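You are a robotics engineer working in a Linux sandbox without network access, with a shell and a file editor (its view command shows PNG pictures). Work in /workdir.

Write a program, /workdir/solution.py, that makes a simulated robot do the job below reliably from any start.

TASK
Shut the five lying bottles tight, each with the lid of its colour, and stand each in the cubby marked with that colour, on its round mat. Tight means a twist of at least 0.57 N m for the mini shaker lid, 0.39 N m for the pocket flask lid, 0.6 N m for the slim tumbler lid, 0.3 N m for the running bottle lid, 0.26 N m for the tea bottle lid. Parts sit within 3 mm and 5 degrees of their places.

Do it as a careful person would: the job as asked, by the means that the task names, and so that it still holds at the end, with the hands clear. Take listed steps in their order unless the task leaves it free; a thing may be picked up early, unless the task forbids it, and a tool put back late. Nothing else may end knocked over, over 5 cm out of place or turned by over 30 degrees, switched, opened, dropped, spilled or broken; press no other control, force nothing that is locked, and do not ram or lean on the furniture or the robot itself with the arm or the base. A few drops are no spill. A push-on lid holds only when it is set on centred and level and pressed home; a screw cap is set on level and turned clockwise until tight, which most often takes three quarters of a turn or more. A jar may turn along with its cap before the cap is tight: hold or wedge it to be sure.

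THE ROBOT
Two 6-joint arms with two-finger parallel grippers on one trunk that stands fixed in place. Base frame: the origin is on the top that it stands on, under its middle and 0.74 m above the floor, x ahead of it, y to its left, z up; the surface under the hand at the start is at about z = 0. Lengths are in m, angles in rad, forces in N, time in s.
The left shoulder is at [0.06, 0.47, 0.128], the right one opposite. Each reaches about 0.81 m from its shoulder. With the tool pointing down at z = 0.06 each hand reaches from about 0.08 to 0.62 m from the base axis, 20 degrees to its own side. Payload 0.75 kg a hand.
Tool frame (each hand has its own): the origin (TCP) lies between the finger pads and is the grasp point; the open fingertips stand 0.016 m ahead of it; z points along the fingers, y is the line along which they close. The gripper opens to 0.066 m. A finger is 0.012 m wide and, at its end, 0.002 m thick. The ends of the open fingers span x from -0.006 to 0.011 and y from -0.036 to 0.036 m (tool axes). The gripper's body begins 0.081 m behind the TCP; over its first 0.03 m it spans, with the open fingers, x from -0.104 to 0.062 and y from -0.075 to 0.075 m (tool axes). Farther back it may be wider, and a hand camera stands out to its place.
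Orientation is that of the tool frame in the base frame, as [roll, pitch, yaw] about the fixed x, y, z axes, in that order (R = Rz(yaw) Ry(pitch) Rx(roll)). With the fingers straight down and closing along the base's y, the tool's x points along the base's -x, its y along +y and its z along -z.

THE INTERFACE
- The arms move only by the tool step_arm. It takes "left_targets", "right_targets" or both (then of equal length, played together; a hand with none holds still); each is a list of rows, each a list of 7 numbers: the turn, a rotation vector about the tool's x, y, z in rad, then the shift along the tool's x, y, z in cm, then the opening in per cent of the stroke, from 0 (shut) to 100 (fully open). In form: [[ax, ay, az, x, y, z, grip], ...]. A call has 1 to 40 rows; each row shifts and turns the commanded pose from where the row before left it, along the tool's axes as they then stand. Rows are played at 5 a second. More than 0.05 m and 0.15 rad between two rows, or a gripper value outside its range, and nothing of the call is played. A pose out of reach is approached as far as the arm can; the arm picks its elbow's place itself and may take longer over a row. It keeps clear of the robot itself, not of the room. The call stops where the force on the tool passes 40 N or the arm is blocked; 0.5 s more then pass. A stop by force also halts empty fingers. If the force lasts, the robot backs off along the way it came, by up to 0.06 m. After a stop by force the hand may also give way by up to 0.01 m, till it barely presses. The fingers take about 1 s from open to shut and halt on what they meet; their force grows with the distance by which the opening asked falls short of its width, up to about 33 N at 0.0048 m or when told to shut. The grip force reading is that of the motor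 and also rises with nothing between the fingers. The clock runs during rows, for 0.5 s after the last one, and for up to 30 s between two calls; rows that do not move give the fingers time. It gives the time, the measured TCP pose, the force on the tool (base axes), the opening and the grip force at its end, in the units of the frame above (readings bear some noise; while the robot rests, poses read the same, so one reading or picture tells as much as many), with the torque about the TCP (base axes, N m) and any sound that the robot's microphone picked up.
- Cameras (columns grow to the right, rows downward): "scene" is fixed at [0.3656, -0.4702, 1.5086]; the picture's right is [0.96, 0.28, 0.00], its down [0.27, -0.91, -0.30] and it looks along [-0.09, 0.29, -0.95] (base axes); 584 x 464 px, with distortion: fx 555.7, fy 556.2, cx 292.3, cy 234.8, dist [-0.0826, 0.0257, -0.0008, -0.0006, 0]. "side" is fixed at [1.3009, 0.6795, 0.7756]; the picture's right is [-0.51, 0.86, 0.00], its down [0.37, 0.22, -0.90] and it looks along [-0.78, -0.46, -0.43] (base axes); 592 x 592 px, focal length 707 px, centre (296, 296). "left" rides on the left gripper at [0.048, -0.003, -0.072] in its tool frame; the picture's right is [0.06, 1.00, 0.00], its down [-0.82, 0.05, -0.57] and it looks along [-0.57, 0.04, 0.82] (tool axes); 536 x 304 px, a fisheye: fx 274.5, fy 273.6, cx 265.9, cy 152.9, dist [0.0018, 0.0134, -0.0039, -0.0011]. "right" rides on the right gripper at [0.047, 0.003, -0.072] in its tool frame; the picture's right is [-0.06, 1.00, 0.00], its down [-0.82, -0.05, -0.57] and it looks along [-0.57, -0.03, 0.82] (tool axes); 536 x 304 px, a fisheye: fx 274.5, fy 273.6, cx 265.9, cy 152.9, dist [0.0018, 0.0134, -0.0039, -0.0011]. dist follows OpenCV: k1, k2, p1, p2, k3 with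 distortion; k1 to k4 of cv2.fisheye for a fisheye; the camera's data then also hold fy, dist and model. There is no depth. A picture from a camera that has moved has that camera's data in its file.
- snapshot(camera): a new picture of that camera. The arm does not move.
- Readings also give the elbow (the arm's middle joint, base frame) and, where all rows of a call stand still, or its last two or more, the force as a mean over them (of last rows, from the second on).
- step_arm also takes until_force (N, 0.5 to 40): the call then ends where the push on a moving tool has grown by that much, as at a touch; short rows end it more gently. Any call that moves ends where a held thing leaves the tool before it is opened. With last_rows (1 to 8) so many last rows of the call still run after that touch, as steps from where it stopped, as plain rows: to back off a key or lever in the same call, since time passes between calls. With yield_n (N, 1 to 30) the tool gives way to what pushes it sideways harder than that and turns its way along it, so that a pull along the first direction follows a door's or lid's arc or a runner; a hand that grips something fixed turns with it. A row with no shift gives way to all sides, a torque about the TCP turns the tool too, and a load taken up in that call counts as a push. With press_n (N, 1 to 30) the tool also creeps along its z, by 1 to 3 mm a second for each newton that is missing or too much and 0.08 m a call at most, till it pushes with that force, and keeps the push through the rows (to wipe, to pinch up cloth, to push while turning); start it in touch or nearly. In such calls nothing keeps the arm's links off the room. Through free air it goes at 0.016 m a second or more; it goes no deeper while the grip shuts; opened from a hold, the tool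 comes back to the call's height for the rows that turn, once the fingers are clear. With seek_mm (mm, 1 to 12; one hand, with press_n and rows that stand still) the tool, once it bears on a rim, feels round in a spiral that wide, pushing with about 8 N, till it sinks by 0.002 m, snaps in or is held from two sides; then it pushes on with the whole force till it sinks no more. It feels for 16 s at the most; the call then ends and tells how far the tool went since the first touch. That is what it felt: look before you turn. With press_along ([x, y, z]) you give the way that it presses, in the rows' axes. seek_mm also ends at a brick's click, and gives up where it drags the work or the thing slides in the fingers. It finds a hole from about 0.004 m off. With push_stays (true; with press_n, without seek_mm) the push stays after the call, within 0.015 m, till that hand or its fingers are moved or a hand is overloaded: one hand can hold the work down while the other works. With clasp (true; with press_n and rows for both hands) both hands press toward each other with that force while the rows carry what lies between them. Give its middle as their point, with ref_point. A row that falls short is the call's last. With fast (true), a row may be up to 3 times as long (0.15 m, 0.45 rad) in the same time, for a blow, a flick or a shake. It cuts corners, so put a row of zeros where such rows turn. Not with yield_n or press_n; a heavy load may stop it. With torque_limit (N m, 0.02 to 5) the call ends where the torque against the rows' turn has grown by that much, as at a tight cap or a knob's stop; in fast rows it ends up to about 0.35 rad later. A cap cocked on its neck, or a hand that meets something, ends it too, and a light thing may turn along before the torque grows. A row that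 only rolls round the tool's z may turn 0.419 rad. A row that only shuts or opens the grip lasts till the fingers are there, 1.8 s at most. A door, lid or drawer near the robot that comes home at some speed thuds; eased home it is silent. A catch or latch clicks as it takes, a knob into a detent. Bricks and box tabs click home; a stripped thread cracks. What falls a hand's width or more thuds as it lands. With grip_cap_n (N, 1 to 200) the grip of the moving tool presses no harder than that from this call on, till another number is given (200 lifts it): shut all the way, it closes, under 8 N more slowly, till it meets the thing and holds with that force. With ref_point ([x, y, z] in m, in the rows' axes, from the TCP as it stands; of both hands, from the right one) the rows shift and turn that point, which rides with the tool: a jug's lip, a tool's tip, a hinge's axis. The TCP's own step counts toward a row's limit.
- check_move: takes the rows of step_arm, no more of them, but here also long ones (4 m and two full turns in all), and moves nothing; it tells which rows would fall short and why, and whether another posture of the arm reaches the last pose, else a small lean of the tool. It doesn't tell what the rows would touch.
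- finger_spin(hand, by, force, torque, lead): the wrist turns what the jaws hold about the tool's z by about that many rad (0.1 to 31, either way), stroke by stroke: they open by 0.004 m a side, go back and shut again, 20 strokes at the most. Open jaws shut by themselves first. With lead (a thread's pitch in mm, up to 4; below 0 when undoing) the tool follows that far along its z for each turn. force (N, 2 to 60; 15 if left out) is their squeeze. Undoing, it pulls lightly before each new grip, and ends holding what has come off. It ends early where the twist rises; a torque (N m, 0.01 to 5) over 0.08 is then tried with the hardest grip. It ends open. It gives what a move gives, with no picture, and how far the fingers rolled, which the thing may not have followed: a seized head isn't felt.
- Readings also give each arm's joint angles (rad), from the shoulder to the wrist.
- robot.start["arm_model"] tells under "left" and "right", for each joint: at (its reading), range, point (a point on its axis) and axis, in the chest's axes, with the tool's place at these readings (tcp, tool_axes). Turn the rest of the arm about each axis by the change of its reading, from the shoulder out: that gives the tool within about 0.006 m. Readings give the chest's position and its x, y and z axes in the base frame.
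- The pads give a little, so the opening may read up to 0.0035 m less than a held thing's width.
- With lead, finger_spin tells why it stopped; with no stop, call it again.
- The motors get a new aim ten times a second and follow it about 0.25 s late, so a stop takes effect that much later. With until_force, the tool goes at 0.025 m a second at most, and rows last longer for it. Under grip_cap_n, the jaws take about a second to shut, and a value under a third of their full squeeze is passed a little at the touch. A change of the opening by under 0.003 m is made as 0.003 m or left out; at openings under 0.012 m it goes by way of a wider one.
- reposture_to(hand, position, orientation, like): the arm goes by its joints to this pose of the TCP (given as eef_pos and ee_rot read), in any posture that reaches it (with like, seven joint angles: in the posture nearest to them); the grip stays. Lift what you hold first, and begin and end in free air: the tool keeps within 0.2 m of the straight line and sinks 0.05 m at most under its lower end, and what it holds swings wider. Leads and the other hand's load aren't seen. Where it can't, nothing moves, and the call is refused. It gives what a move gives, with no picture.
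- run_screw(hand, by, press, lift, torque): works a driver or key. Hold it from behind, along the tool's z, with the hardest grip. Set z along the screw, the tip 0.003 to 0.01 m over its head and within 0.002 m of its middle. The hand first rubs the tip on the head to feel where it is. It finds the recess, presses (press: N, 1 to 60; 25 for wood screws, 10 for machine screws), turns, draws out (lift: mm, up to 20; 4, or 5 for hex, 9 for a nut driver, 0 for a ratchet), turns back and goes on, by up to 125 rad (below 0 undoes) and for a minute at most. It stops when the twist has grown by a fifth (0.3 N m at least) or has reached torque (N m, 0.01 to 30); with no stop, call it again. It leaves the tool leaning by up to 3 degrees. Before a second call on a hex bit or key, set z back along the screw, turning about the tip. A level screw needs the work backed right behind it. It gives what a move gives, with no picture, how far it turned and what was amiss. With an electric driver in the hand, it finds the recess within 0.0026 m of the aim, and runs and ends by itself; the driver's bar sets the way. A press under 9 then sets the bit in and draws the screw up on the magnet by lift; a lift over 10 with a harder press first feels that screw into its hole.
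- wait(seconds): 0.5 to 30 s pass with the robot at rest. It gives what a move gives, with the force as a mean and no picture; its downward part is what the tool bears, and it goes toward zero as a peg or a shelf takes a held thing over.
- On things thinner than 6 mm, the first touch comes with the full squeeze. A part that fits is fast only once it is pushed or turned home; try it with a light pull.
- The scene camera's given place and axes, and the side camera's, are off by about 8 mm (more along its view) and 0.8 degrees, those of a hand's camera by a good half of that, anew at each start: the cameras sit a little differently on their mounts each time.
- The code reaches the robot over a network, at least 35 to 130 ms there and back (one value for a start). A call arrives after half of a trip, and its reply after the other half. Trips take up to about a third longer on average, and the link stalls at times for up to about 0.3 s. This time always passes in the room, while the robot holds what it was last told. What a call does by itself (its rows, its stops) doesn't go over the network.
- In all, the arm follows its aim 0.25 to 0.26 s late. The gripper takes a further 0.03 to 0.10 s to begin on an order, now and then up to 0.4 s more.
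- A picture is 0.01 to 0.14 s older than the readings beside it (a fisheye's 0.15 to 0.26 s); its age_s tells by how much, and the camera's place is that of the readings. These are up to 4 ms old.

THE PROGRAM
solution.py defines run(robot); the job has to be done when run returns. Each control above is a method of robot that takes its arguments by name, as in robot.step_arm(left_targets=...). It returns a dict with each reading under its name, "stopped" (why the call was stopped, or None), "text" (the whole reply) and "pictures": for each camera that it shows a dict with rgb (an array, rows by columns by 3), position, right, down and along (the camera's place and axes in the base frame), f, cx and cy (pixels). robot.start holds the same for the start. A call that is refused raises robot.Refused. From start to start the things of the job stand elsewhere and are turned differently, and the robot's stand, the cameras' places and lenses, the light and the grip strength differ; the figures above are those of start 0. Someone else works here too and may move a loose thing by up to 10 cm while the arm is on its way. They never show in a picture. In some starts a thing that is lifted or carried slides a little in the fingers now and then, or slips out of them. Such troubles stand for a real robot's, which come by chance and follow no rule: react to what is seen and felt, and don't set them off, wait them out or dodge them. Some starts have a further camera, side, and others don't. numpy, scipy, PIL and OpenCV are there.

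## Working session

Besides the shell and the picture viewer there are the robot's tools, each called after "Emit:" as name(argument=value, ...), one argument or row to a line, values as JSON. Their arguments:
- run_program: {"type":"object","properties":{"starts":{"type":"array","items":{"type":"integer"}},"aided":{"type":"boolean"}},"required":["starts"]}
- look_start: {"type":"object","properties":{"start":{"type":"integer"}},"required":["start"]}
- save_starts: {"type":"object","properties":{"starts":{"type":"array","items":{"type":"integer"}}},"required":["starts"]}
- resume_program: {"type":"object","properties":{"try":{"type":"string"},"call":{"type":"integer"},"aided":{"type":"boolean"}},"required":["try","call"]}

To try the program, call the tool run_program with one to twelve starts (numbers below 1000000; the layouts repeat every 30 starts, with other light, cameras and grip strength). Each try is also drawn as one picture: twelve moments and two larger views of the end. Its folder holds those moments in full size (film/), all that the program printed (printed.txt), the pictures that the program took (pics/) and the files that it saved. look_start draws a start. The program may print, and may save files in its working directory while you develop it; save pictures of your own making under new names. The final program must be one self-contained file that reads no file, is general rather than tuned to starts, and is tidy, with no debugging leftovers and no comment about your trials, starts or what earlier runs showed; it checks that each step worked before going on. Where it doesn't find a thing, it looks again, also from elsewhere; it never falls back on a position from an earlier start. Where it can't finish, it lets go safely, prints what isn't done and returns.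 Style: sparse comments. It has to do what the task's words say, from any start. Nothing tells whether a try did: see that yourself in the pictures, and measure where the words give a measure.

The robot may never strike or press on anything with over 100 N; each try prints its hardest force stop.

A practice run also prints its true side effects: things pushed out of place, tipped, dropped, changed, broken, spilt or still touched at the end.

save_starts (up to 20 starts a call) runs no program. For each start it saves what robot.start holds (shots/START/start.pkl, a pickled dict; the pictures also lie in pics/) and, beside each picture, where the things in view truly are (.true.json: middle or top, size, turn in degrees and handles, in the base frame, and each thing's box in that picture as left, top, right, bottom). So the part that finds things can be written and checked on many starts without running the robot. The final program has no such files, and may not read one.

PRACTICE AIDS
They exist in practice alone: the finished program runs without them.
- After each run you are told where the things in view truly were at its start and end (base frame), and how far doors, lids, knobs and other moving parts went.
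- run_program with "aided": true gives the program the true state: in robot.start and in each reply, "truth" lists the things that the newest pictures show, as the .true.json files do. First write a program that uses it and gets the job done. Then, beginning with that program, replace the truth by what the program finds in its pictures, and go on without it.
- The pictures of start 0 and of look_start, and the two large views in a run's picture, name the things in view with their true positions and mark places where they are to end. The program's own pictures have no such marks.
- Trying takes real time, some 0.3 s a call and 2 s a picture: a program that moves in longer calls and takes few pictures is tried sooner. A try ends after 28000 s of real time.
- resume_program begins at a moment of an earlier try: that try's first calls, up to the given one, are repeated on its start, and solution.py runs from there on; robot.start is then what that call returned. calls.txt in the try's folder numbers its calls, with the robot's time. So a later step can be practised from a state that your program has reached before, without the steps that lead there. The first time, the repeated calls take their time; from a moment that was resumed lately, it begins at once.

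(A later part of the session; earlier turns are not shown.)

```bash
cd /workdir; cat src/10_geometry.py src/50_scene.py
```

```text
"""Screws the matching lid onto each of five lying bottles and stands it in the cubby of its colour."""
import itertools

import cv2
import numpy as np
from scipy.ndimage import maximum_filter1d
from scipy.spatial.distance import cdist
from scipy.spatial.transform import Rotation

DEG = np.pi / 180
SIDE = {'left': 1, 'right': -1}
OTHER = {'left': 'right', 'right': 'left'}
X, Y, Z = np.eye(3)


# ---------------------------------------------------------------- geometry

def unit(v):
    return v / np.maximum(np.linalg.norm(v, axis=-1, keepdims=True), 1e-12)


def rotation(vector):
    return Rotation.from_rotvec(vector).as_matrix()


def rotvec(R):
    return Rotation.from_matrix(R).as_rotvec()


def pose(R, p):
    T = np.eye(4)
    T[:3, :3], T[:3, 3] = R, p
    return T


def shift(p):
    return pose(np.eye(3), p)


def turn(axis, angle):
    """Turn about axis 0, 1 or 2; an array of angles gives a stack of poses."""
    i, j = (axis + 1) % 3, (axis + 2) % 3
    T = np.tile(np.eye(4), np.shape(angle) + (1, 1))
    T[..., i, i] = T[..., j, j] = np.cos(angle)
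    T[..., j, i] = np.sin(angle)
    T[..., i, j] = -np.sin(angle)
    return T


def grid(*axes):
    return np.stack(np.meshgrid(*axes, indexing='ij'), -1).reshape(-1, len(axes)).T


def placed(x, y, z, yaw=0.0):
    """Level poses; arrays give a stack of them."""
    x, y, z, yaw = np.broadcast_arrays(x, y, z, yaw)
    T = turn(2, yaw)
    T[..., :3, 3] = np.stack([x, y, z], -1)
    return T


def inverse(T):
    return pose(T[:3, :3].T, -T[:3, :3].T @ T[:3, 3])


def apply(T, points):
    moved = np.asarray(points) @ np.swapaxes(T[..., :3, :3], -1, -2)
    return moved + (T[..., None, :3, 3] if np.ndim(points) > 1 else T[..., :3, 3])


def between(A, B, share):
    R = A[:3, :3] @ rotation(share * rotvec(A[:3, :3].T @ B[:3, :3]))
    return pose(R, A[:3, 3] + share * (B[:3, 3] - A[:3, 3]))


def apart(A, B):
    return np.linalg.norm(B[:3, 3] - A[:3, 3]), np.linalg.norm(rotvec(A[:3, :3].T @ B[:3, :3]))


def bearing(v):
    return np.arctan2(v[1], v[0])


def level(heading):
    return turn(2, heading)[..., :3, 0]


def twirled(T, toward):
    """T turned about its own z till its x points as nearly toward as it can."""
    local = toward @ T[:3, :3]
    return T @ turn(2, np.arctan2(local[..., 1], local[..., 0]))


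def angle_between(a, b):
    return np.arccos(np.clip(unit(a) @ unit(b), -1, 1))


def aim(p, yaw, pitch, roll=0.0):
    """Tool pose at p that heads toward yaw and dips by pitch; at roll 0 its camera is underneath."""
    return shift(p) @ turn(2, yaw) @ turn(1, np.pi / 2 + pitch) @ turn(2, roll)


# ---------------------------------------------------------------- kinematics

UPPER_ARM = np.array([0.05955, 0, 0.3])
FOREARM, HAND, OPEN = 0.3, 0.1997, 0.066
JOINT_AXIS = (2, 1, 1, 2, 1, 2)
LOW = np.array([-3.054, -1.815, 0.035, -3.054, 0.25, -3.054])  # the wrist keeps to one side of straight
HIGH = np.array([3.054, 1.221, 3.106, 3.054, 2.199, 3.054])
LINKS = [shift(p) for p in ([0, 0, 0], [0, 0, 0], UPPER_ARM, [0, 0, 0], [0, 0, FOREARM], [0, 0, HAND])]


def shoulder(side):
    return np.array([0.06, 0.47 * SIDE[side], 0.128])


def joint_signs(side):
    return np.where(np.equal(JOINT_AXIS, 2), -SIDE[side], 1)


def link_frames(side, q):
    """Frames of the six links, the tool last, for one posture or a stack of them."""
    q = np.asarray(q) * joint_signs(side)
    T, frames = shift(shoulder(side)), []
    for j in range(6):
        T = T @ LINKS[j] @ turn(JOINT_AXIS[j], q[..., j])
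        frames.append(T)
    return np.stack(frames, -3)


def forward(side, q):
    return link_frames(side, q)[..., 5, :, :]


def joint_screws(side, q):
    """One column a joint: the turn that it gives and the speed of the point at the base origin."""
    F = link_frames(side, q)
    axes = F[range(6), :3, JOINT_AXIS] * joint_signs(side)[:, None]
    return np.c_[axes, np.cross(F[:, :3, 3], axes)].T


def solve_joints(side, T):
    """Elbow-up joint angles for a tool pose or a stack of them; NaN where it is out of reach."""
    wrist = T[..., :3, 3] - HAND * T[..., :3, 2] - shoulder(side)
    heading = np.arctan2(wrist[..., 1], wrist[..., 0])
    span, upper = np.linalg.norm(wrist, axis=-1), np.linalg.norm(UPPER_ARM)
    crank = np.arctan2(UPPER_ARM[0], UPPER_ARM[2])
    with np.errstate(invalid='ignore'):
        lift = (np.arccos(wrist[..., 2] / span) - crank
                - np.arccos((upper ** 2 + span ** 2 - FOREARM ** 2) / (2 * upper * span)))
        bend = crank + np.arccos((span ** 2 - upper ** 2 - FOREARM ** 2) / (2 * upper * FOREARM))
    M = np.swapaxes(turn(2, heading) @ turn(1, lift + bend), -1, -2) @ T
    q = [heading, lift, bend, np.arctan2(M[..., 1, 2], M[..., 0, 2]),
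         np.arccos(np.clip(M[..., 2, 2], -1, 1)), np.arctan2(M[..., 2, 1], -M[..., 2, 0])]
    return np.stack(q, -1) * joint_signs(side)


def read_pose(reading, side):
    return pose(Rotation.from_euler('xyz', reading[side + '_ee_rot']).as_matrix(), reading[side + '_eef_pos'])


def read_joints(reading, side):
    """Joint angles, sharpened by the tool pose, which is read more finely."""
    q = np.delete(np.array(reading[side + '_joint angles'], float), 2)
    T, F, S = read_pose(reading, side), forward(side, q), joint_screws(side, q)
    J = np.r_[S[:3] / 7e-4, (S[3:] + np.cross(S[:3].T, F[:3, 3]).T) / 1e-4, np.eye(6) / 1e-3]
    miss = np.r_[rotvec(T[:3, :3] @ F[:3, :3].T) / 7e-4, (T[:3, 3] - F[:3, 3]) / 1e-4, np.zeros(6)]
    return q + np.linalg.lstsq(J, miss, rcond=None)[0]




# ---------------------------------------------------------------- finding and following things

UPRIGHT, LYING, OVERTURNED = 0, np.pi / 2, np.pi  # how far the axis of a resting thing leans
CIRCLE = level(np.arange(12) * np.pi / 6)


def resting(shape, lean, x, y, yaw, floor=0.0):
    """Poses of a thing at rest with its middle over x, y; its top points toward yaw when it lies."""
    height = shape.radius if lean == LYING else shape.height / 2
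    return placed(x, y, floor + height, yaw) @ turn(1, lean) @ shift(-shape.middle)


class Thing(Frame):
    def __init__(self, belief, model, shape, lean):
        super().__init__(belief, resting(shape, lean, 0, 0, 0), np.zeros(6), shape=shape)
        self.model = model
        self.facing = self.moves = self.setbacks = self.turned = 0
        self.found = self.tight = self.shelved = False

    @property
    def is_lid(self):
        return self.shape is self.model.lid

    @property
    def capped(self):
        return self.shape is self.model.shut

    @property
    def name(self):
        return self.model.name + ' lid' * self.is_lid

    @property
    def two_faced(self):
        """Whether the outline hardly tells the foot from the top."""
        return self.capped or self.model.steel and not self.is_lid

    @property
    def middle(self):
        return apply(self.T, self.shape.middle)

    @property
    def lean(self):
        return (UPRIGHT, LYING, OVERTURNED)[int(round(angle_between(self.T[:3, 2], Z) / LYING))]

    def rest_at(self, T, sigma):
        self.put(T, [0, 0, 0.1 * (abs(T[2, 2]) < 0.5), sigma, sigma, 0], pivot=apply(T, self.shape.middle))
        self.found = True

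    def unsettle(self, by=0.008):
        """Allows for a slide between the fingers, or for a push along the table."""
        if self.parent:
            self.loosen(by * np.array([1, 12, 1, 0.75, 0.06, 0.75]))
        else:
            self.loosen(by * np.array([0, 0, 12 * (self.lean == LYING), 1, 1, 0]))


class World:
    TABLE = np.arange(0.1, 0.54, 0.006), np.arange(-0.7, 0.7, 0.006)

    def __init__(self, robot):
        self.robot, self.reading, self.belief = robot, robot.start, Belief()
        self.arms = {side: Arm(self, side) for side in SIDE}
        self.bottles = {tint: Thing(self.belief, m, m.bottle, LYING) for tint, m in MODELS.items()}
        self.lids = {tint: Thing(self.belief, m, m.lid, UPRIGHT) for tint, m in MODELS.items()}
        self.rack = Frame(self.belief, np.eye(4), np.zeros(6), shape=Rack([]))
        self.nudge = 0.0  # how far the fingers may push low things aside
        self.cameras, self.views = {}, {name: View(picture) for name, picture in robot.start['pictures'].items()}
        for name, view in self.views.items():
            if name in SIDE:
                tool, mount = self.arms[name].tool, inverse(read_pose(self.reading, name)) @ view.stated
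                self.cameras[name] = Frame(self.belief, mount, [0.3 * DEG] * 3 + [0.005] * 3, tool)
                fit(view, self.cameras[name], [tool])
            else:
                pivot = Frame(self.belief, shift(0.35 * X), [0.5 * DEG] * 3 + [0.02, 0.02, 0.012])
                self.cameras[name] = Frame(self.belief, inverse(pivot.T) @ view.stated, np.zeros(6), pivot)

    @property
    def wanted(self):
        return [*self.bottles.values(), *(lid for tint, lid in self.lids.items() if not self.bottles[tint].capped)]

    @property
    def things(self):
        return [thing for thing in self.wanted if thing.found]

    @property
    def scenery(self):
        return [self.rack, *self.things, *(Balls(*arm.spheres()) for arm in self.arms.values())]

    def space(self, side, ignore=(), width=OPEN, load=None, other_arm=False):
        things = [(t.T, t.shape, Space.SLACK + self.nudge * (t.middle[2] < 0.04)) for t in self.things if t not in ignore]
        return Space(side, width, self.rack, things, other_arm and self.arms[OTHER[side]].spheres(), load)

    def floor(self, points):
        """The height of the table or the cubbies' floor under points."""
        return self.rack.shape.floor(apply(inverse(self.rack.T), points))

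    def borne(self, thing):
        return thing.lean == UPRIGHT and thing.T[2, 3] < self.floor(thing.middle) + 0.004

    def come_to_rest(self, thing, sigma):
        """Takes a thing that has left the fingers to rest right under where it was held."""
        tool, lean, axis = thing.parent, thing.lean, thing.T[:3, 2]
        spot = thing.T[:3, 3] if lean == UPRIGHT else thing.middle
        yaw = bearing(thing.T[:3, 2 if lean == LYING else 0])
        thing.rest_at(resting(thing.shape, lean, *spot[:2], yaw, self.floor(spot)), 0.1)
        rocking = 0.08 * angle_between(axis, thing.T[:3, 2])
        self.belief.learn(drift(thing, tool, spot)[:2], np.zeros(2), sigma + rocking)

    def centre(self, frame, thing, height, axes):
        """Takes in that a frame sits on a thing's axis, as far as these of its own axes go."""
        point, across = apply(thing.T, Z * height), frame.T[:3, axes].T
        thing.loosen([0.2 * DEG, 0.5 * DEG, 0.2 * DEG, 0.0005, 0.0002, 0.0005])
        self.belief.learn(across @ drift(thing, frame, point), across @ (frame.T[:3, 3] - point), 0.0008)

    def snapshot(self, name):
        picture = self.robot.snapshot(camera=name)['pictures'][name]
        self.views[name] = View(picture, self.views[name].white)

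    def colours(self, name, points):
        """What the newest picture shows at these points; black outside it."""
        view = self.views[name]
        px = view.project(apply(inverse(self.cameras[name].T), points.reshape(-1, 3)))
        inside = view.inside(px)
        px = np.where(inside[:, None], px, 0).round().astype(int)
        return (view.image[px[:, 1], px[:, 0]] * inside[:, None]).reshape(points.shape)

    def find_rack(self, name):
        """Looks for the top board with its five tags, and reads their order."""
        along, across = grid([0.008, 0.027], np.linspace(-0.028, 0.028, 3))
        tags = np.array([np.c_[along, across + k * Rack.PITCH, along * 0 + Rack.TOP] for k in range(-2, 3)])
        along, across = grid([-0.048, -0.008], np.linspace(-0.318, 0.318, 16))
        board = np.c_[along, across, along * 0 + Rack.TOP]
        x, y, yaw = grid(np.arange(0.08, 0.36, 0.007), np.arange(-0.2, 0.2, 0.008), np.arange(-12, 13, 3) * DEG)
        poses = placed(x, y, 0, yaw)
        colours = self.colours(name, apply(poses, board))
        wooden = (likeness(colours, 'wood') - likeness(colours, 'grey')).mean(1)
        likely = np.argsort(-wooden)[:3000]
        colours = self.colours(name, apply(poses[likely], tags.reshape(-1, 3)))
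        tinted = np.array([likeness(colours, tint).reshape(-1, 5, 6).mean(2) for tint in MODELS])
        orders = np.array(list(itertools.permutations(range(5))))
        match = tinted[orders, :, range(5)].mean(1) + wooden[likely]
        order, best = np.unravel_index(match.argmax(), match.shape)
        if (tinted[orders[order], best, range(5)] > 0.4).sum() < 2:
            return False
        self.rack.shape = Rack([list(MODELS)[k] for k in orders[order]])
        self.rack.put(poses[likely[best]], [0, 0, 2 * DEG, 0.1, 0.1, 0])
        self.align(name, self.rack, self.rack.T[:3, 3])
        fit(self.views[name], self.cameras[name], [self.rack])
        self.rack.loosen([0, 0, 0.3 * DEG, 0.005, 0.005, 0])
        return True

    def sight_line(self, name, thing):
        """Two directions across the line of sight to a thing, and how it moves along them with the belief."""
        camera, middle = self.cameras[name], apply(thing.T, thing.shape.middle)
        across = np.linalg.svd([middle - camera.T[:3, 3]])[2][1:]
        return across, across @ drift(thing, camera, middle)

    def align(self, name, thing, point):
        """Takes in that the middle of a thing shows roughly where point does."""
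        across, J = self.sight_line(name, thing)
        self.belief.learn(J, across @ (point - apply(thing.T, thing.shape.middle)), 0.004, 4)

    def guesses(self, name, thing, lean, least=0.3):
        """Resting poses in which the thing would cover patches of its colour, the likeliest first."""
        shape, eye = thing.shape, self.cameras[name].T[:3, 3]
        scenery = [(t.T, t.shape) for t in [self.rack, *self.things] if t is not thing]

        def cover(poses, filling):
            points = apply(poses, filling)
            colours = self.colours(name, points)
            tinted = (likeness(colours, shape.tint) + 2 * likeness(colours, shape.tint, True)) / 3
            tinted[tinted > 0] *= unhidden(eye, points[tinted > 0], scenery, shape.tint)
            return (tinted - likeness(colours, 'grey') / 2).mean(1)

        spots = grid(*self.TABLE, [2 * Rack.FLOOR]).T
        free = self.rack.shape.distance(apply(inverse(self.rack.T), spots)) > 0.01
        free &= (self.floor(spots) == 0) | (thing.capped and lean == UPRIGHT)
        free &= (np.linalg.norm(spots - thing.middle * [1, 1, 0], axis=1) < 0.15) | (not thing.found)
        x, y, floor = *spots[free, :2].T, self.floor(spots[free])
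        if not len(x):
            return
        patch = cover(placed(*apply(resting(shape, lean, x, y, 0, floor), shape.middle).T), 0.017 * CIRCLE)
        likely = np.argsort(-patch)[:300]
        k, yaw = grid(likely[patch[likely] > 0.1], np.arange(0, np.pi, 7.5 * DEG) if lean == LYING else [0.0])
        x, y, floor = (a[k.astype(int)] for a in (x, y, floor))
        poses = resting(shape, lean, x, y, yaw, floor)
        centring = shift(shape.middle - Z * shape.painted.mean()) if lean == LYING else np.eye(4)
        scores = cover(poses @ centring, shape.filling())
        for _ in range(2):
            if not len(scores) or scores.max() < least:
                return
            best = scores.argmax()
            scores[np.hypot(x - x[best], y - y[best]) < 0.03 + shape.height / 2] = 0
            yield poses[best] @ centring

    def neck_shows(self, name, bottle, T):
        """How much the picture shows a neck where pose T has it: bare steel is striped, a lid leaves a groove."""
        model, eye = bottle.model, self.cameras[name].T[:3, 3]
        if bottle.capped:
            heights, radius = model.seat + np.array([-0.012, -0.003, 0.006]), model.bottle.radius - 0.002
        else:
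            heights, radius = bottle.shape.height - np.array([0.003, 0.006, 0.009]), model.neck
        h, a = grid(heights, bearing(apply(inverse(T), eye)) + np.linspace(-1, 1, 9))
        points = apply(T, radius * level(a) + Z * h[:, None])
        colours = self.colours(name, points).reshape(3, 9, 3)
        scenery = [(other.T, other.shape) for other in self.scenery if other is not bottle]
        if colours.max(-1).min() == 0 or not unhidden(eye, points, scenery).all():
            return np.nan
        if bottle.capped:
            return np.median(np.abs(np.diff(np.log(colours + 0.03), 2, 0)).max(-1)) / 4
        return np.abs(np.diff(colours.max(-1), 2).mean(0)).mean()

    def check_facing(self, name, bottle):
        T = bottle.shape.end_for_end(bottle.T)
        bottle.facing += np.nan_to_num(self.neck_shows(name, bottle, bottle.T) - self.neck_shows(name, bottle, T))
        if bottle.facing < 0:
            bottle.facing = -bottle.facing
            self.set_at(name, bottle, T)
            fit(self.views[name], self.cameras[name], [bottle], self.scenery)

    def set_at(self, name, thing, T):
        thing.rest_at(T, 0.1)
        self.align(name, thing, thing.middle)

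    def trial(self, name, thing, place):
        """How well a thing fits the picture after place() has set it somewhere; nothing changes."""
        saved, state, axis = self.belief.copy(), dict(vars(thing)), thing.T[:3, 2]
        place()
        seen = fit(self.views[name], self.cameras[name], [thing], self.scenery).get(thing)
        score, alike = 0, axis @ thing.T[:3, 2]
        if seen and seen.support > max(24 if name in SIDE else 10, 0.3 * seen.count, 2 * seen.against):
            score = (seen.support - seen.against) * (1 if alike > 0.5 else 0.9 if alike < -0.5 else 0.6)
        self.belief.restore(saved)
        vars(thing).update(state)
        return score

    def find(self, name, thing, least=0):
        """Sets a thing where the newest picture shows it best, if that scores more than least."""
        options = [thing.unsettle] * thing.found
        for lean in () if thing.found and thing.parent else (UPRIGHT, LYING):
            for T in self.guesses(name, thing, lean):
                ways = sorted([T, thing.shape.end_for_end(T)], key=lambda way: -way[:3, 2] @ thing.T[:3, 2])
                for T in [T] if lean == UPRIGHT else ways[:1] if thing.two_faced and not thing.capped else ways:
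                    options.append(lambda T=T: self.set_at(name, thing, T))
        scores = [self.trial(name, thing, place) for place in options]
        if max(scores, default=0) <= least:
            return False
        options[int(np.argmax(scores))]()
        thing.facing = 0.05
        return True

    def study(self, name):
        """Corrects the belief by the newest picture, and searches it for what is not where it was."""
        view, camera = self.views[name], self.cameras[name]
        loose = [t for t in self.things if not t.parent and not t.shelved]
        known = [self.rack, *(t for t in self.things if not t.shelved)] if name in SIDE else loose
        for thing in sorted(loose, key=lambda t: angle_between(t.middle - camera.T[:3, 3], camera.T[:3, 2])):
            J = self.sight_line(name, thing)[1]
            if name not in SIDE:
                thing.unsettle(0.003)
            elif np.trace(J @ self.belief.P @ J.T) > 0.011 ** 2:
                for T in itertools.islice(self.guesses(name, thing, thing.lean, 0.65), 1):
                    self.align(name, thing, apply(T, thing.shape.middle))
            elif thing.lean == UPRIGHT and not thing.is_lid:
                thing.unsettle(0.0005)
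        before = self.belief.copy()
        seen = fit(view, camera, known, self.scenery)
        doubtful = [t for t in self.things if t in seen and seen[t].doubtful and not (t.parent and self.borne(t))]
        if doubtful:
            self.belief.restore(before)
            fit(view, camera, [t for t in known if t not in doubtful], self.scenery)
        for thing in self.wanted:
            old = seen[thing] if thing in doubtful else None
            if old or not thing.found:
                least = 1.5 * max(0, old.support - old.against) + 5 if old else 0
                if self.find(name, thing, least) or old and old.support > old.against + 10:
                    seen.update(fit(view, camera, [thing], self.scenery))
                elif old and old.refuted and not thing.parent:
                    thing.found = False
        for thing in self.things:
            if thing in seen and not thing.parent:
                if thing.two_faced and thing.lean == LYING:
                    self.check_facing(name, thing)
                if name not in SIDE:
                    thing.unsettle(0.003)
        return seen

    def look(self, name):
        self.snapshot(name)
        return self.study(name)
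```

```bash
cd /workdir; cat src/30_world.py; cat dev/ex5.py; cat dev/wrap.py
```

```text
# ---------------------------------------------------------------- estimate of the scene

def about(point):
    """Maps a twist about the base origin to the same twist about point."""
    M = np.eye(6)
    M[3:, :3] = np.cross(point, np.eye(3))
    return M


class Belief:
    """Mean and covariance of all that is estimated."""

    def __init__(self):
        self.x, self.P = np.zeros(0), np.zeros((0, 0))

    def add(self, sigma):
        slots = len(self.x) + np.arange(len(sigma))
        self.x, self.P = np.pad(self.x, (0, len(sigma))), np.pad(self.P, (0, len(sigma)))
        self.loosen(slots, sigma)
        return slots

    def copy(self):
        return self.x.copy(), self.P.copy()

    def restore(self, copy):
        self.x, self.P = (a.copy() for a in copy)

    def loosen(self, slots, sigma, keep=1.0):
        keep = np.broadcast_to(keep, len(slots))
        self.x[slots] *= keep
        self.P[slots] *= keep[:, None]
        self.P[:, slots] *= keep
        self.P[slots, slots] += np.square(sigma)

    def learn(self, J, miss, sigma, gate=np.inf):
        """Takes in a measurement, unless it lies more than gate deviations off."""
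        trust = np.linalg.inv(J @ self.P @ J.T + np.eye(len(J)) * np.square(sigma))
        if miss @ trust @ miss < gate ** 2:
            gain = self.P @ J.T @ trust
            self.x, self.P = self.x + gain @ miss, self.P - gain @ J @ self.P


class Frame:
    """An uncertain pose, fixed in the room or riding on a parent; sigma lists three turns, then three shifts."""

    def __init__(self, belief, T, sigma, parent=None, shape=None):
        self.belief, self.slots, self.shape = belief, belief.add(np.zeros(6)), shape
        self.put(T, sigma, parent)

    def put(self, T, sigma, parent=None, pivot=None):
        self.rest, self.parent, self.pivot = T, parent, T[:3, 3] if pivot is None else pivot
        self.belief.loosen(self.slots, sigma, 0.0)

    def loosen(self, sigma):
        self.belief.loosen(self.slots, sigma)

    @property
    def local(self):
        x = self.belief.x[self.slots]
        return pose(rotation(x[:3]), self.pivot + x[3:]) @ shift(-self.pivot) @ self.rest

    @property
    def T(self):
        return self.parent.T @ self.local if self.parent else self.local

    def motion(self):
        """The twist of this frame for a change of each estimated number."""
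        J = self.parent.motion() if self.parent else np.zeros((6, len(self.belief.x)))
        base = self.parent.T if self.parent else np.eye(4)
        pivot = apply(base, self.pivot + self.belief.x[self.slots[3:]])
        J[:, self.slots] += about(-pivot) @ np.kron(np.eye(2), base[:3, :3])
        return J


def drift(frame, other, point):
    """How a point of a frame moves against another frame for a change of each estimated number."""
    return (about(point) @ (frame.motion() - other.motion()))[3:]


class Linkage:
    """Where an arm truly is: its readings plus fixed offsets, the play of the gears and a rest that wanders."""
    OFFSET = np.array([0.6, 1, 1, 1.5, 2, 3]) * DEG
    WANDER = np.array([0.12, 0.12, 0.15, 0.15, 0.2, 0.2]) * DEG
    PLAY = np.array([0.17, 0, 0, 0, 0, 0]) * DEG
    PLAY_SIGMA = np.array([0.15, 0.1, 0.1, 0.15, 0.15, 0.2]) * DEG

    def __init__(self, belief, side, reading):
        self.belief, self.side = belief, side
        self.offset, self.wander, self.play = (belief.add(s) for s in (self.OFFSET, self.WANDER, self.PLAY_SIGMA))
        belief.x[self.play] = self.PLAY
        self.read, self.flank = read_joints(reading, side), np.zeros(6)

    def advance(self, postures):
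        for q in postures:
            step = q - self.read
            self.flank = np.clip(self.flank + step / (0.3 * DEG), -1, 1)
            keep = np.exp(-np.abs(step) / 0.15 - np.abs(step[:5]).sum() / 0.6)
            self.belief.loosen(self.wander, self.WANDER * np.sqrt(1 - keep ** 2), keep)
            self.read = q

    @property
    def error(self):
        x = self.belief.x
        return x[self.offset] + x[self.wander] - self.flank * x[self.play]

    @property
    def q(self):
        return self.read + self.error

    @property
    def T(self):
        return forward(self.side, self.q)

    def motion(self):
        J, screws = np.zeros((6, len(self.belief.x))), joint_screws(self.side, self.q)
        J[:, self.offset] = J[:, self.wander] = screws
        J[:, self.play] = -screws * self.flank
        return J


def unhidden(eye, points, scenery, tint=None):
    """Which points nothing hides from eye; given a tint, also with nothing of that tint behind them."""
    free, distance = np.ones(len(points), bool), np.linalg.norm(points - eye, axis=1)
    for T, shape in scenery:
        sight = apply(inverse(T), eye), unit(points - eye) @ T[:3, :3]
        free &= (shape.depth(*sight) > distance - 0.002) & np.logical_not(shape.blends(*sight, tint))
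    return free


class Sighting:
    """The colour borders of one thing as measured in one picture."""
    MISFIT = np.array([0.15 * DEG] * 3 + [0.00025] * 3)

    def __init__(self, view, camera, thing, scenery, reach=None):
        belief, Tc, To = thing.belief, camera.T, thing.T
        M, centre = inverse(Tc) @ To, apply(To, thing.shape.middle)
        self.J = about(centre) @ (thing.motion() - camera.motion())
        racks = [(inverse(other.T) @ Tc, other.shape) for other in scenery if other.shape.tint == 'wood']
        scenery = [(other.T, other.shape) for other in scenery if other is not thing]
        parts = []
        for tint, points, normals in thing.shape.outline(inverse(M)[:3, 3], view.f):
            seen = view.inside(view.project(apply(M, points)))
            if seen.any():
                seen[seen] = unhidden(Tc[:3, 3], apply(To, points[seen]), scenery, tint)
            if seen.any():
                points = apply(M, points[seen])
                shady = sum(np.isfinite(rack.depth(T[:3, 3], unit(points) @ T[:3, :3].T)) for T, rack in racks)
                parts.append((points, normals[seen] @ M[:3, :3].T, tint, shady))
        self.count = sum(len(part[0]) for part in parts)
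        if self.count < 6:
            self.count = self.support = self.against = 0
            return
        points, normals = (np.vstack([part[k] for part in parts]) for k in (0, 1))
        zoom = view.f / np.linalg.norm(points, axis=1, keepdims=True)
        pull = normals @ Tc[:3, :3].T * zoom
        self.A = np.c_[np.cross(apply(Tc, points) - centre, pull), pull]
        self.noise = np.hypot(0.5, 0.0003 * np.median(zoom))
        self.least = 8 * np.sqrt(0.5 * self.noise)
        spread = np.sqrt(np.einsum('ij,jk,ik->i', self.A, self.J @ belief.P @ self.J.T, self.A).max())
        self.reach = float(np.clip(3 * spread + 2 if reach is None else reach, self.least, 45))
        rim, telling = 0, np.ones(self.count)
        if isinstance(thing.shape, Solid):
            rim = 0.3 * np.median(zoom) * thing.shape.radius * (self.reach < 2.5 * self.least)
            if thing.shape.height > 0.1:
                telling = 1.0 * (np.abs(unit(points) @ M[:3, 2]) < 0.87)  # seen end on, a side mirrors the room
        self.miss, self.sure = map(np.concatenate, zip(*[view.edges(*part, self.reach, rim) for part in parts]))
        inner, _ = view.across(points, normals, [-3])
        self.support = self.sure @ (np.abs(self.miss) < 2.4 * self.noise)
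        self.against = telling @ (likeness(inner[:, 0], 'grey') * (self.sure < 0.3)
                                  + self.sure * (np.abs(self.miss) > 3.5 * self.noise))
        self.pixels = view.project(points)

    @property
    def doubtful(self):
        return self.against > 4 + 0.4 * self.support or self.support < 0.35 * self.count - 8

    @property
    def refuted(self):
        return self.against > max(15, 2 * self.support, 0.4 * self.count)

    def information(self, change, scale):
        scale = max(scale, 1.5 * self.noise)
        weight = self.sure / (1 + ((self.miss - self.A @ (self.J @ change)) / scale) ** 2) / (scale / 1.5) ** 2
        A = np.c_[self.A, self.miss]
        swell = weight @ A  # all borders may be seen too far out or in together
        N = A.T @ (weight[:, None] * A) - np.outer(swell, swell) / (weight.sum() + self.noise ** -2)
        N = np.linalg.solve(np.eye(6) + N[:6, :6] * self.MISFIT ** 2, N[:6])
        return self.J.T @ N[:, :6] @ self.J, self.J.T @ N[:, 6]


def fit(view, camera, things, scenery=()):
    """Moves the belief till the things' outlines match the picture; gives the sightings."""
    belief = camera.belief
    prior, P = belief.x.copy(), belief.P
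    sightings = {t: s for t in things for s in [Sighting(view, camera, t, scenery)] if s.count}
    settled = 0
    while sightings and settled < 2:
        settled += all(s.reach < 1.1 * s.least for s in sightings.values())
        change = np.zeros(len(prior))
        for share in (0.5, 0.25, 0.15):
            H, g = map(sum, zip(*[s.information(change, share * s.reach) for s in sightings.values()]))
            P = np.linalg.solve(np.eye(len(prior)) + belief.P @ H, belief.P)
            change = prior + P @ (g + H @ (belief.x - prior)) - belief.x
        belief.x = belief.x + change
        sightings = {t: s for t, old in sightings.items()
                     for s in [Sighting(view, camera, t, scenery, 0.6 * old.reach)] if s.count}
    belief.P = (P + P.T) / 2
    return sightings


from wrap import *
STIFF=np.array([43,265,227,78,37,10.4])
def lean(arm,force):
    q=arm.linkage.read; S=joint_screws(arm.side,q); tip=forward(arm.side,q)[:3,3]
    dq=(about(tip)@S)[3:].T@force/STIFF
    D=inverse(forward(arm.side,q))@forward(arm.side,q+dq)
    row=np.r_[rotvec(D[:3,:3])/3,100*D[:3,3]/3,arm.opening].tolist()
    return arm.call('step_arm',**{arm.side+'_targets':[row]*3})
def experiment(robot,run,n,tint,side,variants):
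    job=resume(robot,run,n); w=job.world; arm=job.arms[side]; hold=job.arms[OTHER[side]]; b=job.bottles[tint]; m=b.model
    def tr():
        for cam in job.fixed[::-1]+[hold.side]:
            T={t['name']:t for t in w.robot.snapshot(camera=cam).get('truth',[])}; B,D=T.get(m.name),T.get(m.name+' lid')
            if B and D: return 'B %s t%s %s rel %s est %s'%(B['yaw'],B['tilt'],[round(1000*c) for c in B['centre'][:2]],(D['yaw']-B['yaw'])%360,(1000*b.middle[:2]).round())
    def rep(*a):
        r=w.reading; print(*a,'tw %.2f H %.2f'%(arm.twist,r[hold.side+'_ft_torque'][2]),'Fz %.0f'%r[side+'_contact_force'][2],'z %.1f hw %.1f g %.0f'%(arm.T[2,3]*1000,hold.width*1000,r[hold.side+'_gripper_force']),tr(),r.get('sound') or '')
    for k in range(6):
        job.take_crown(arm,b)
        if job.stroke(arm,b,SWEEP[-1],torque_limit=.15): break
    rep('snug')
    for press,limit,angle,regrip in variants:
        job.take_crown(arm,b); hw=hold.width
        if regrip:
            hold.grip(0); g=w.reading[hold.side+'_gripper_force']; hold.grip(hold.width+.005); hold.grip(0); rep('  regrip (plain %.0f)'%g)
        h=arm.heading; T=arm.T
        if press: lean(arm,-Z*press); print('  lean',diff(T,arm.T).round(1),np.round(w.reading[side+'_contact_force']))
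        s=arm.roll(angle,.02,torque_limit=limit)
        b.rest=shift(-Z*(hw-hold.width)/.203)@b.rest
        rep(press,limit,'STOP' if s else 'none','turned %.2f'%(h-arm.heading))
        if press and not s: lean(arm,Z*press)
    arm.grip(OPEN); rep('end')
"""dev harness: logs, overlays, errors against the truth, saved states"""
import core, pickle, time, builtins, traceback
from core import *
from base import Log
from aid import truth_frame,diff
np.set_printoptions(precision=2,suppress=True,linewidth=200)
G={}
def note(*a): builtins.print(G['r'].n,*a,file=G['f'],flush=True)
def say(*a):
    note(*a)
    if a[0] in ('Setback:',) or str(a[0]).startswith('Not'): builtins.print(G['r'].n,*[str(x)[:150] for x in a])
    if a[0]=='Setback:': note(traceback.format_exc(limit=-4))
core.print=say
def short(t): return t.shape.tint[:2]+('L' if t.shape is t.model.lid else 'S' if t.shape is t.model.shut else '') if hasattr(t,'model') else 'rack'
_snap=World.snapshot
def snap(w,name):
    res=w.robot.snapshot(camera=name); w.views[name]=View(res['pictures'][name],w.views[name].white); G['truth']={t['name']:t for t in res.get('truth',[])}
World.snapshot=snap
_study=World.study
def study(w,name):
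    T0=w.cameras[name].T; S=_study(w,name); out=[]
    for t,x in S.items():
        if x.support+x.against<8: continue
        e=''; tr=G.get('truth',{}).get(getattr(t,'name',0))
        if tr and t.found:
            sh,T=truth_frame(tr)
            if 'lid' in t.name: T=shift([*tr['centre'][:2],tr['foot_top_z'][0]])
            e='(%.0f,%.0f,%.0f'%tuple((t.T-T)[:3,3]*1000)+('|%.0fd)'%(angle_between(t.T[:3,2],T[:3,2])/DEG) if angle_between(t.T[:3,2],T[:3,2])>1.5*DEG else ')')
        out.append('%s%s:%d/%d%s'%(short(t),'*'*bool(t.parent),x.support,x.against,e))
    note('look',name,'d%.1f'%(apart(T0,w.cameras[name].T)[0]*1000),' '.join(out),' '.join('MISS '+short(t) for t in w.wanted if not t.found))
    if S: np.save('dbg_%03d.npy'%w.robot.n,np.vstack([np.c_[x.pixels,np.where(x.sure<.3,0,1+(np.abs(x.miss)>1))] for x in S.values()]))
    return S
World.study=study
def save(job):
    r=job.world.robot; job.world.robot=None; pickle.dump(job,open('w_%03d.pkl'%r.n,'wb')); job.world.robot=r
def trace(cls,name,keep=False):
    f=getattr(cls,name)
    def g(s,*a,**k):
        note('>',name,*[getattr(x,'side',None) or short(x) for x in a if isinstance(x,(Arm,Thing))])
        if keep: save(s)
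        return f(s,*a,**k)
    g.__name__=name; setattr(cls,name,g)
for n in ('pick','stand','close_on','release','put_aside','let_go','survey','seat','carry_in','free_hand','put_down_here'): trace(Job,n)
for n in ('next_step','set_on','screw'): trace(Job,n,True)
_glide=Arm.glide
def glide(a,T,*x,**k):
    _glide(a,T,*x,**k); note('  glide',a.side[0],diff(T,a.T).round(1),'q3 %.2f'%a.q[2])
Arm.glide=glide
_next=Job.next_step
def next_step(j):
    step,plan=_next(j); say('STEP',step.__name__,short(plan[0]),plan[1][0],j.world.reading['clock'],'nudge'*bool(j.world.nudge)); return step,plan
Job.next_step=next_step
_roll=Arm.roll
def roll(a,angle,step,lead=0.,**k):
    h=a.heading; s=_roll(a,angle,step,lead,**k); o=a.world.arms[OTHER[a.side]]
    if step<.3: note('  roll %.2f of %.2f'%(h-a.heading,angle),k,'STOP'*bool(s),'tw %.2f hw %.1f'%(a.twist,o.width*1000),'turned %.1f'%(o.load.turned if o.load else 0),a.world.reading.get('sound') or '')
    return s
Arm.roll=roll
_call=Arm.call
def call(a,*x,**k):
    r=_call(a,*x,**k)
    if r.get('sound') or r['stopped'] and 'torque_limit' not in k: note('  event',r.get('sound'),r['stopped'])
    if 'seek_mm' in k: note('  seek')
    return r
Arm.call=call
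_off=Job.off_mat
def off(j,b):
    d=_off(j,b); note('  off',short(b),'held'*bool(b.parent),(d[:2]*1000).round(1)); return d
Job.off_mat=off
def start(robot):
    G['r']=Log(robot); G['f']=open('debug.txt','w'); G['t']=time.time(); return G['r']
def resume(robot,run,n):
    r=start(robot); r.n=n; job=pickle.load(open('/workdir/runs/%s/w_%03d.pkl'%(run,n),'rb')); job.world.robot=r
    for t in job.world.wanted:
        m=MODELS[t.model.tint]; t.shape=m.lid if t.shape is t.model.lid else m.shut if t.shape is t.model.shut else m.bottle; t.model=m
    return job
def steps(job,count=99):
    while count and not all(b.shelved for b in job.bottles.values()):
        step,plan=job.next_step(); step(*plan); count-=1
def full(robot,patience=3):
    import events
    r=start(robot); events.install('events.pkl'); Job.PATIENCE=patience
    try: core.run(r)
    except Exception: note(traceback.format_exc()); builtins.print('CRASH',traceback.format_exc(limit=-2)[-500:])
    builtins.print('end',G['r'].n,G['r'].last['clock'],'real %.0f'%(time.time()-G['t']))
```

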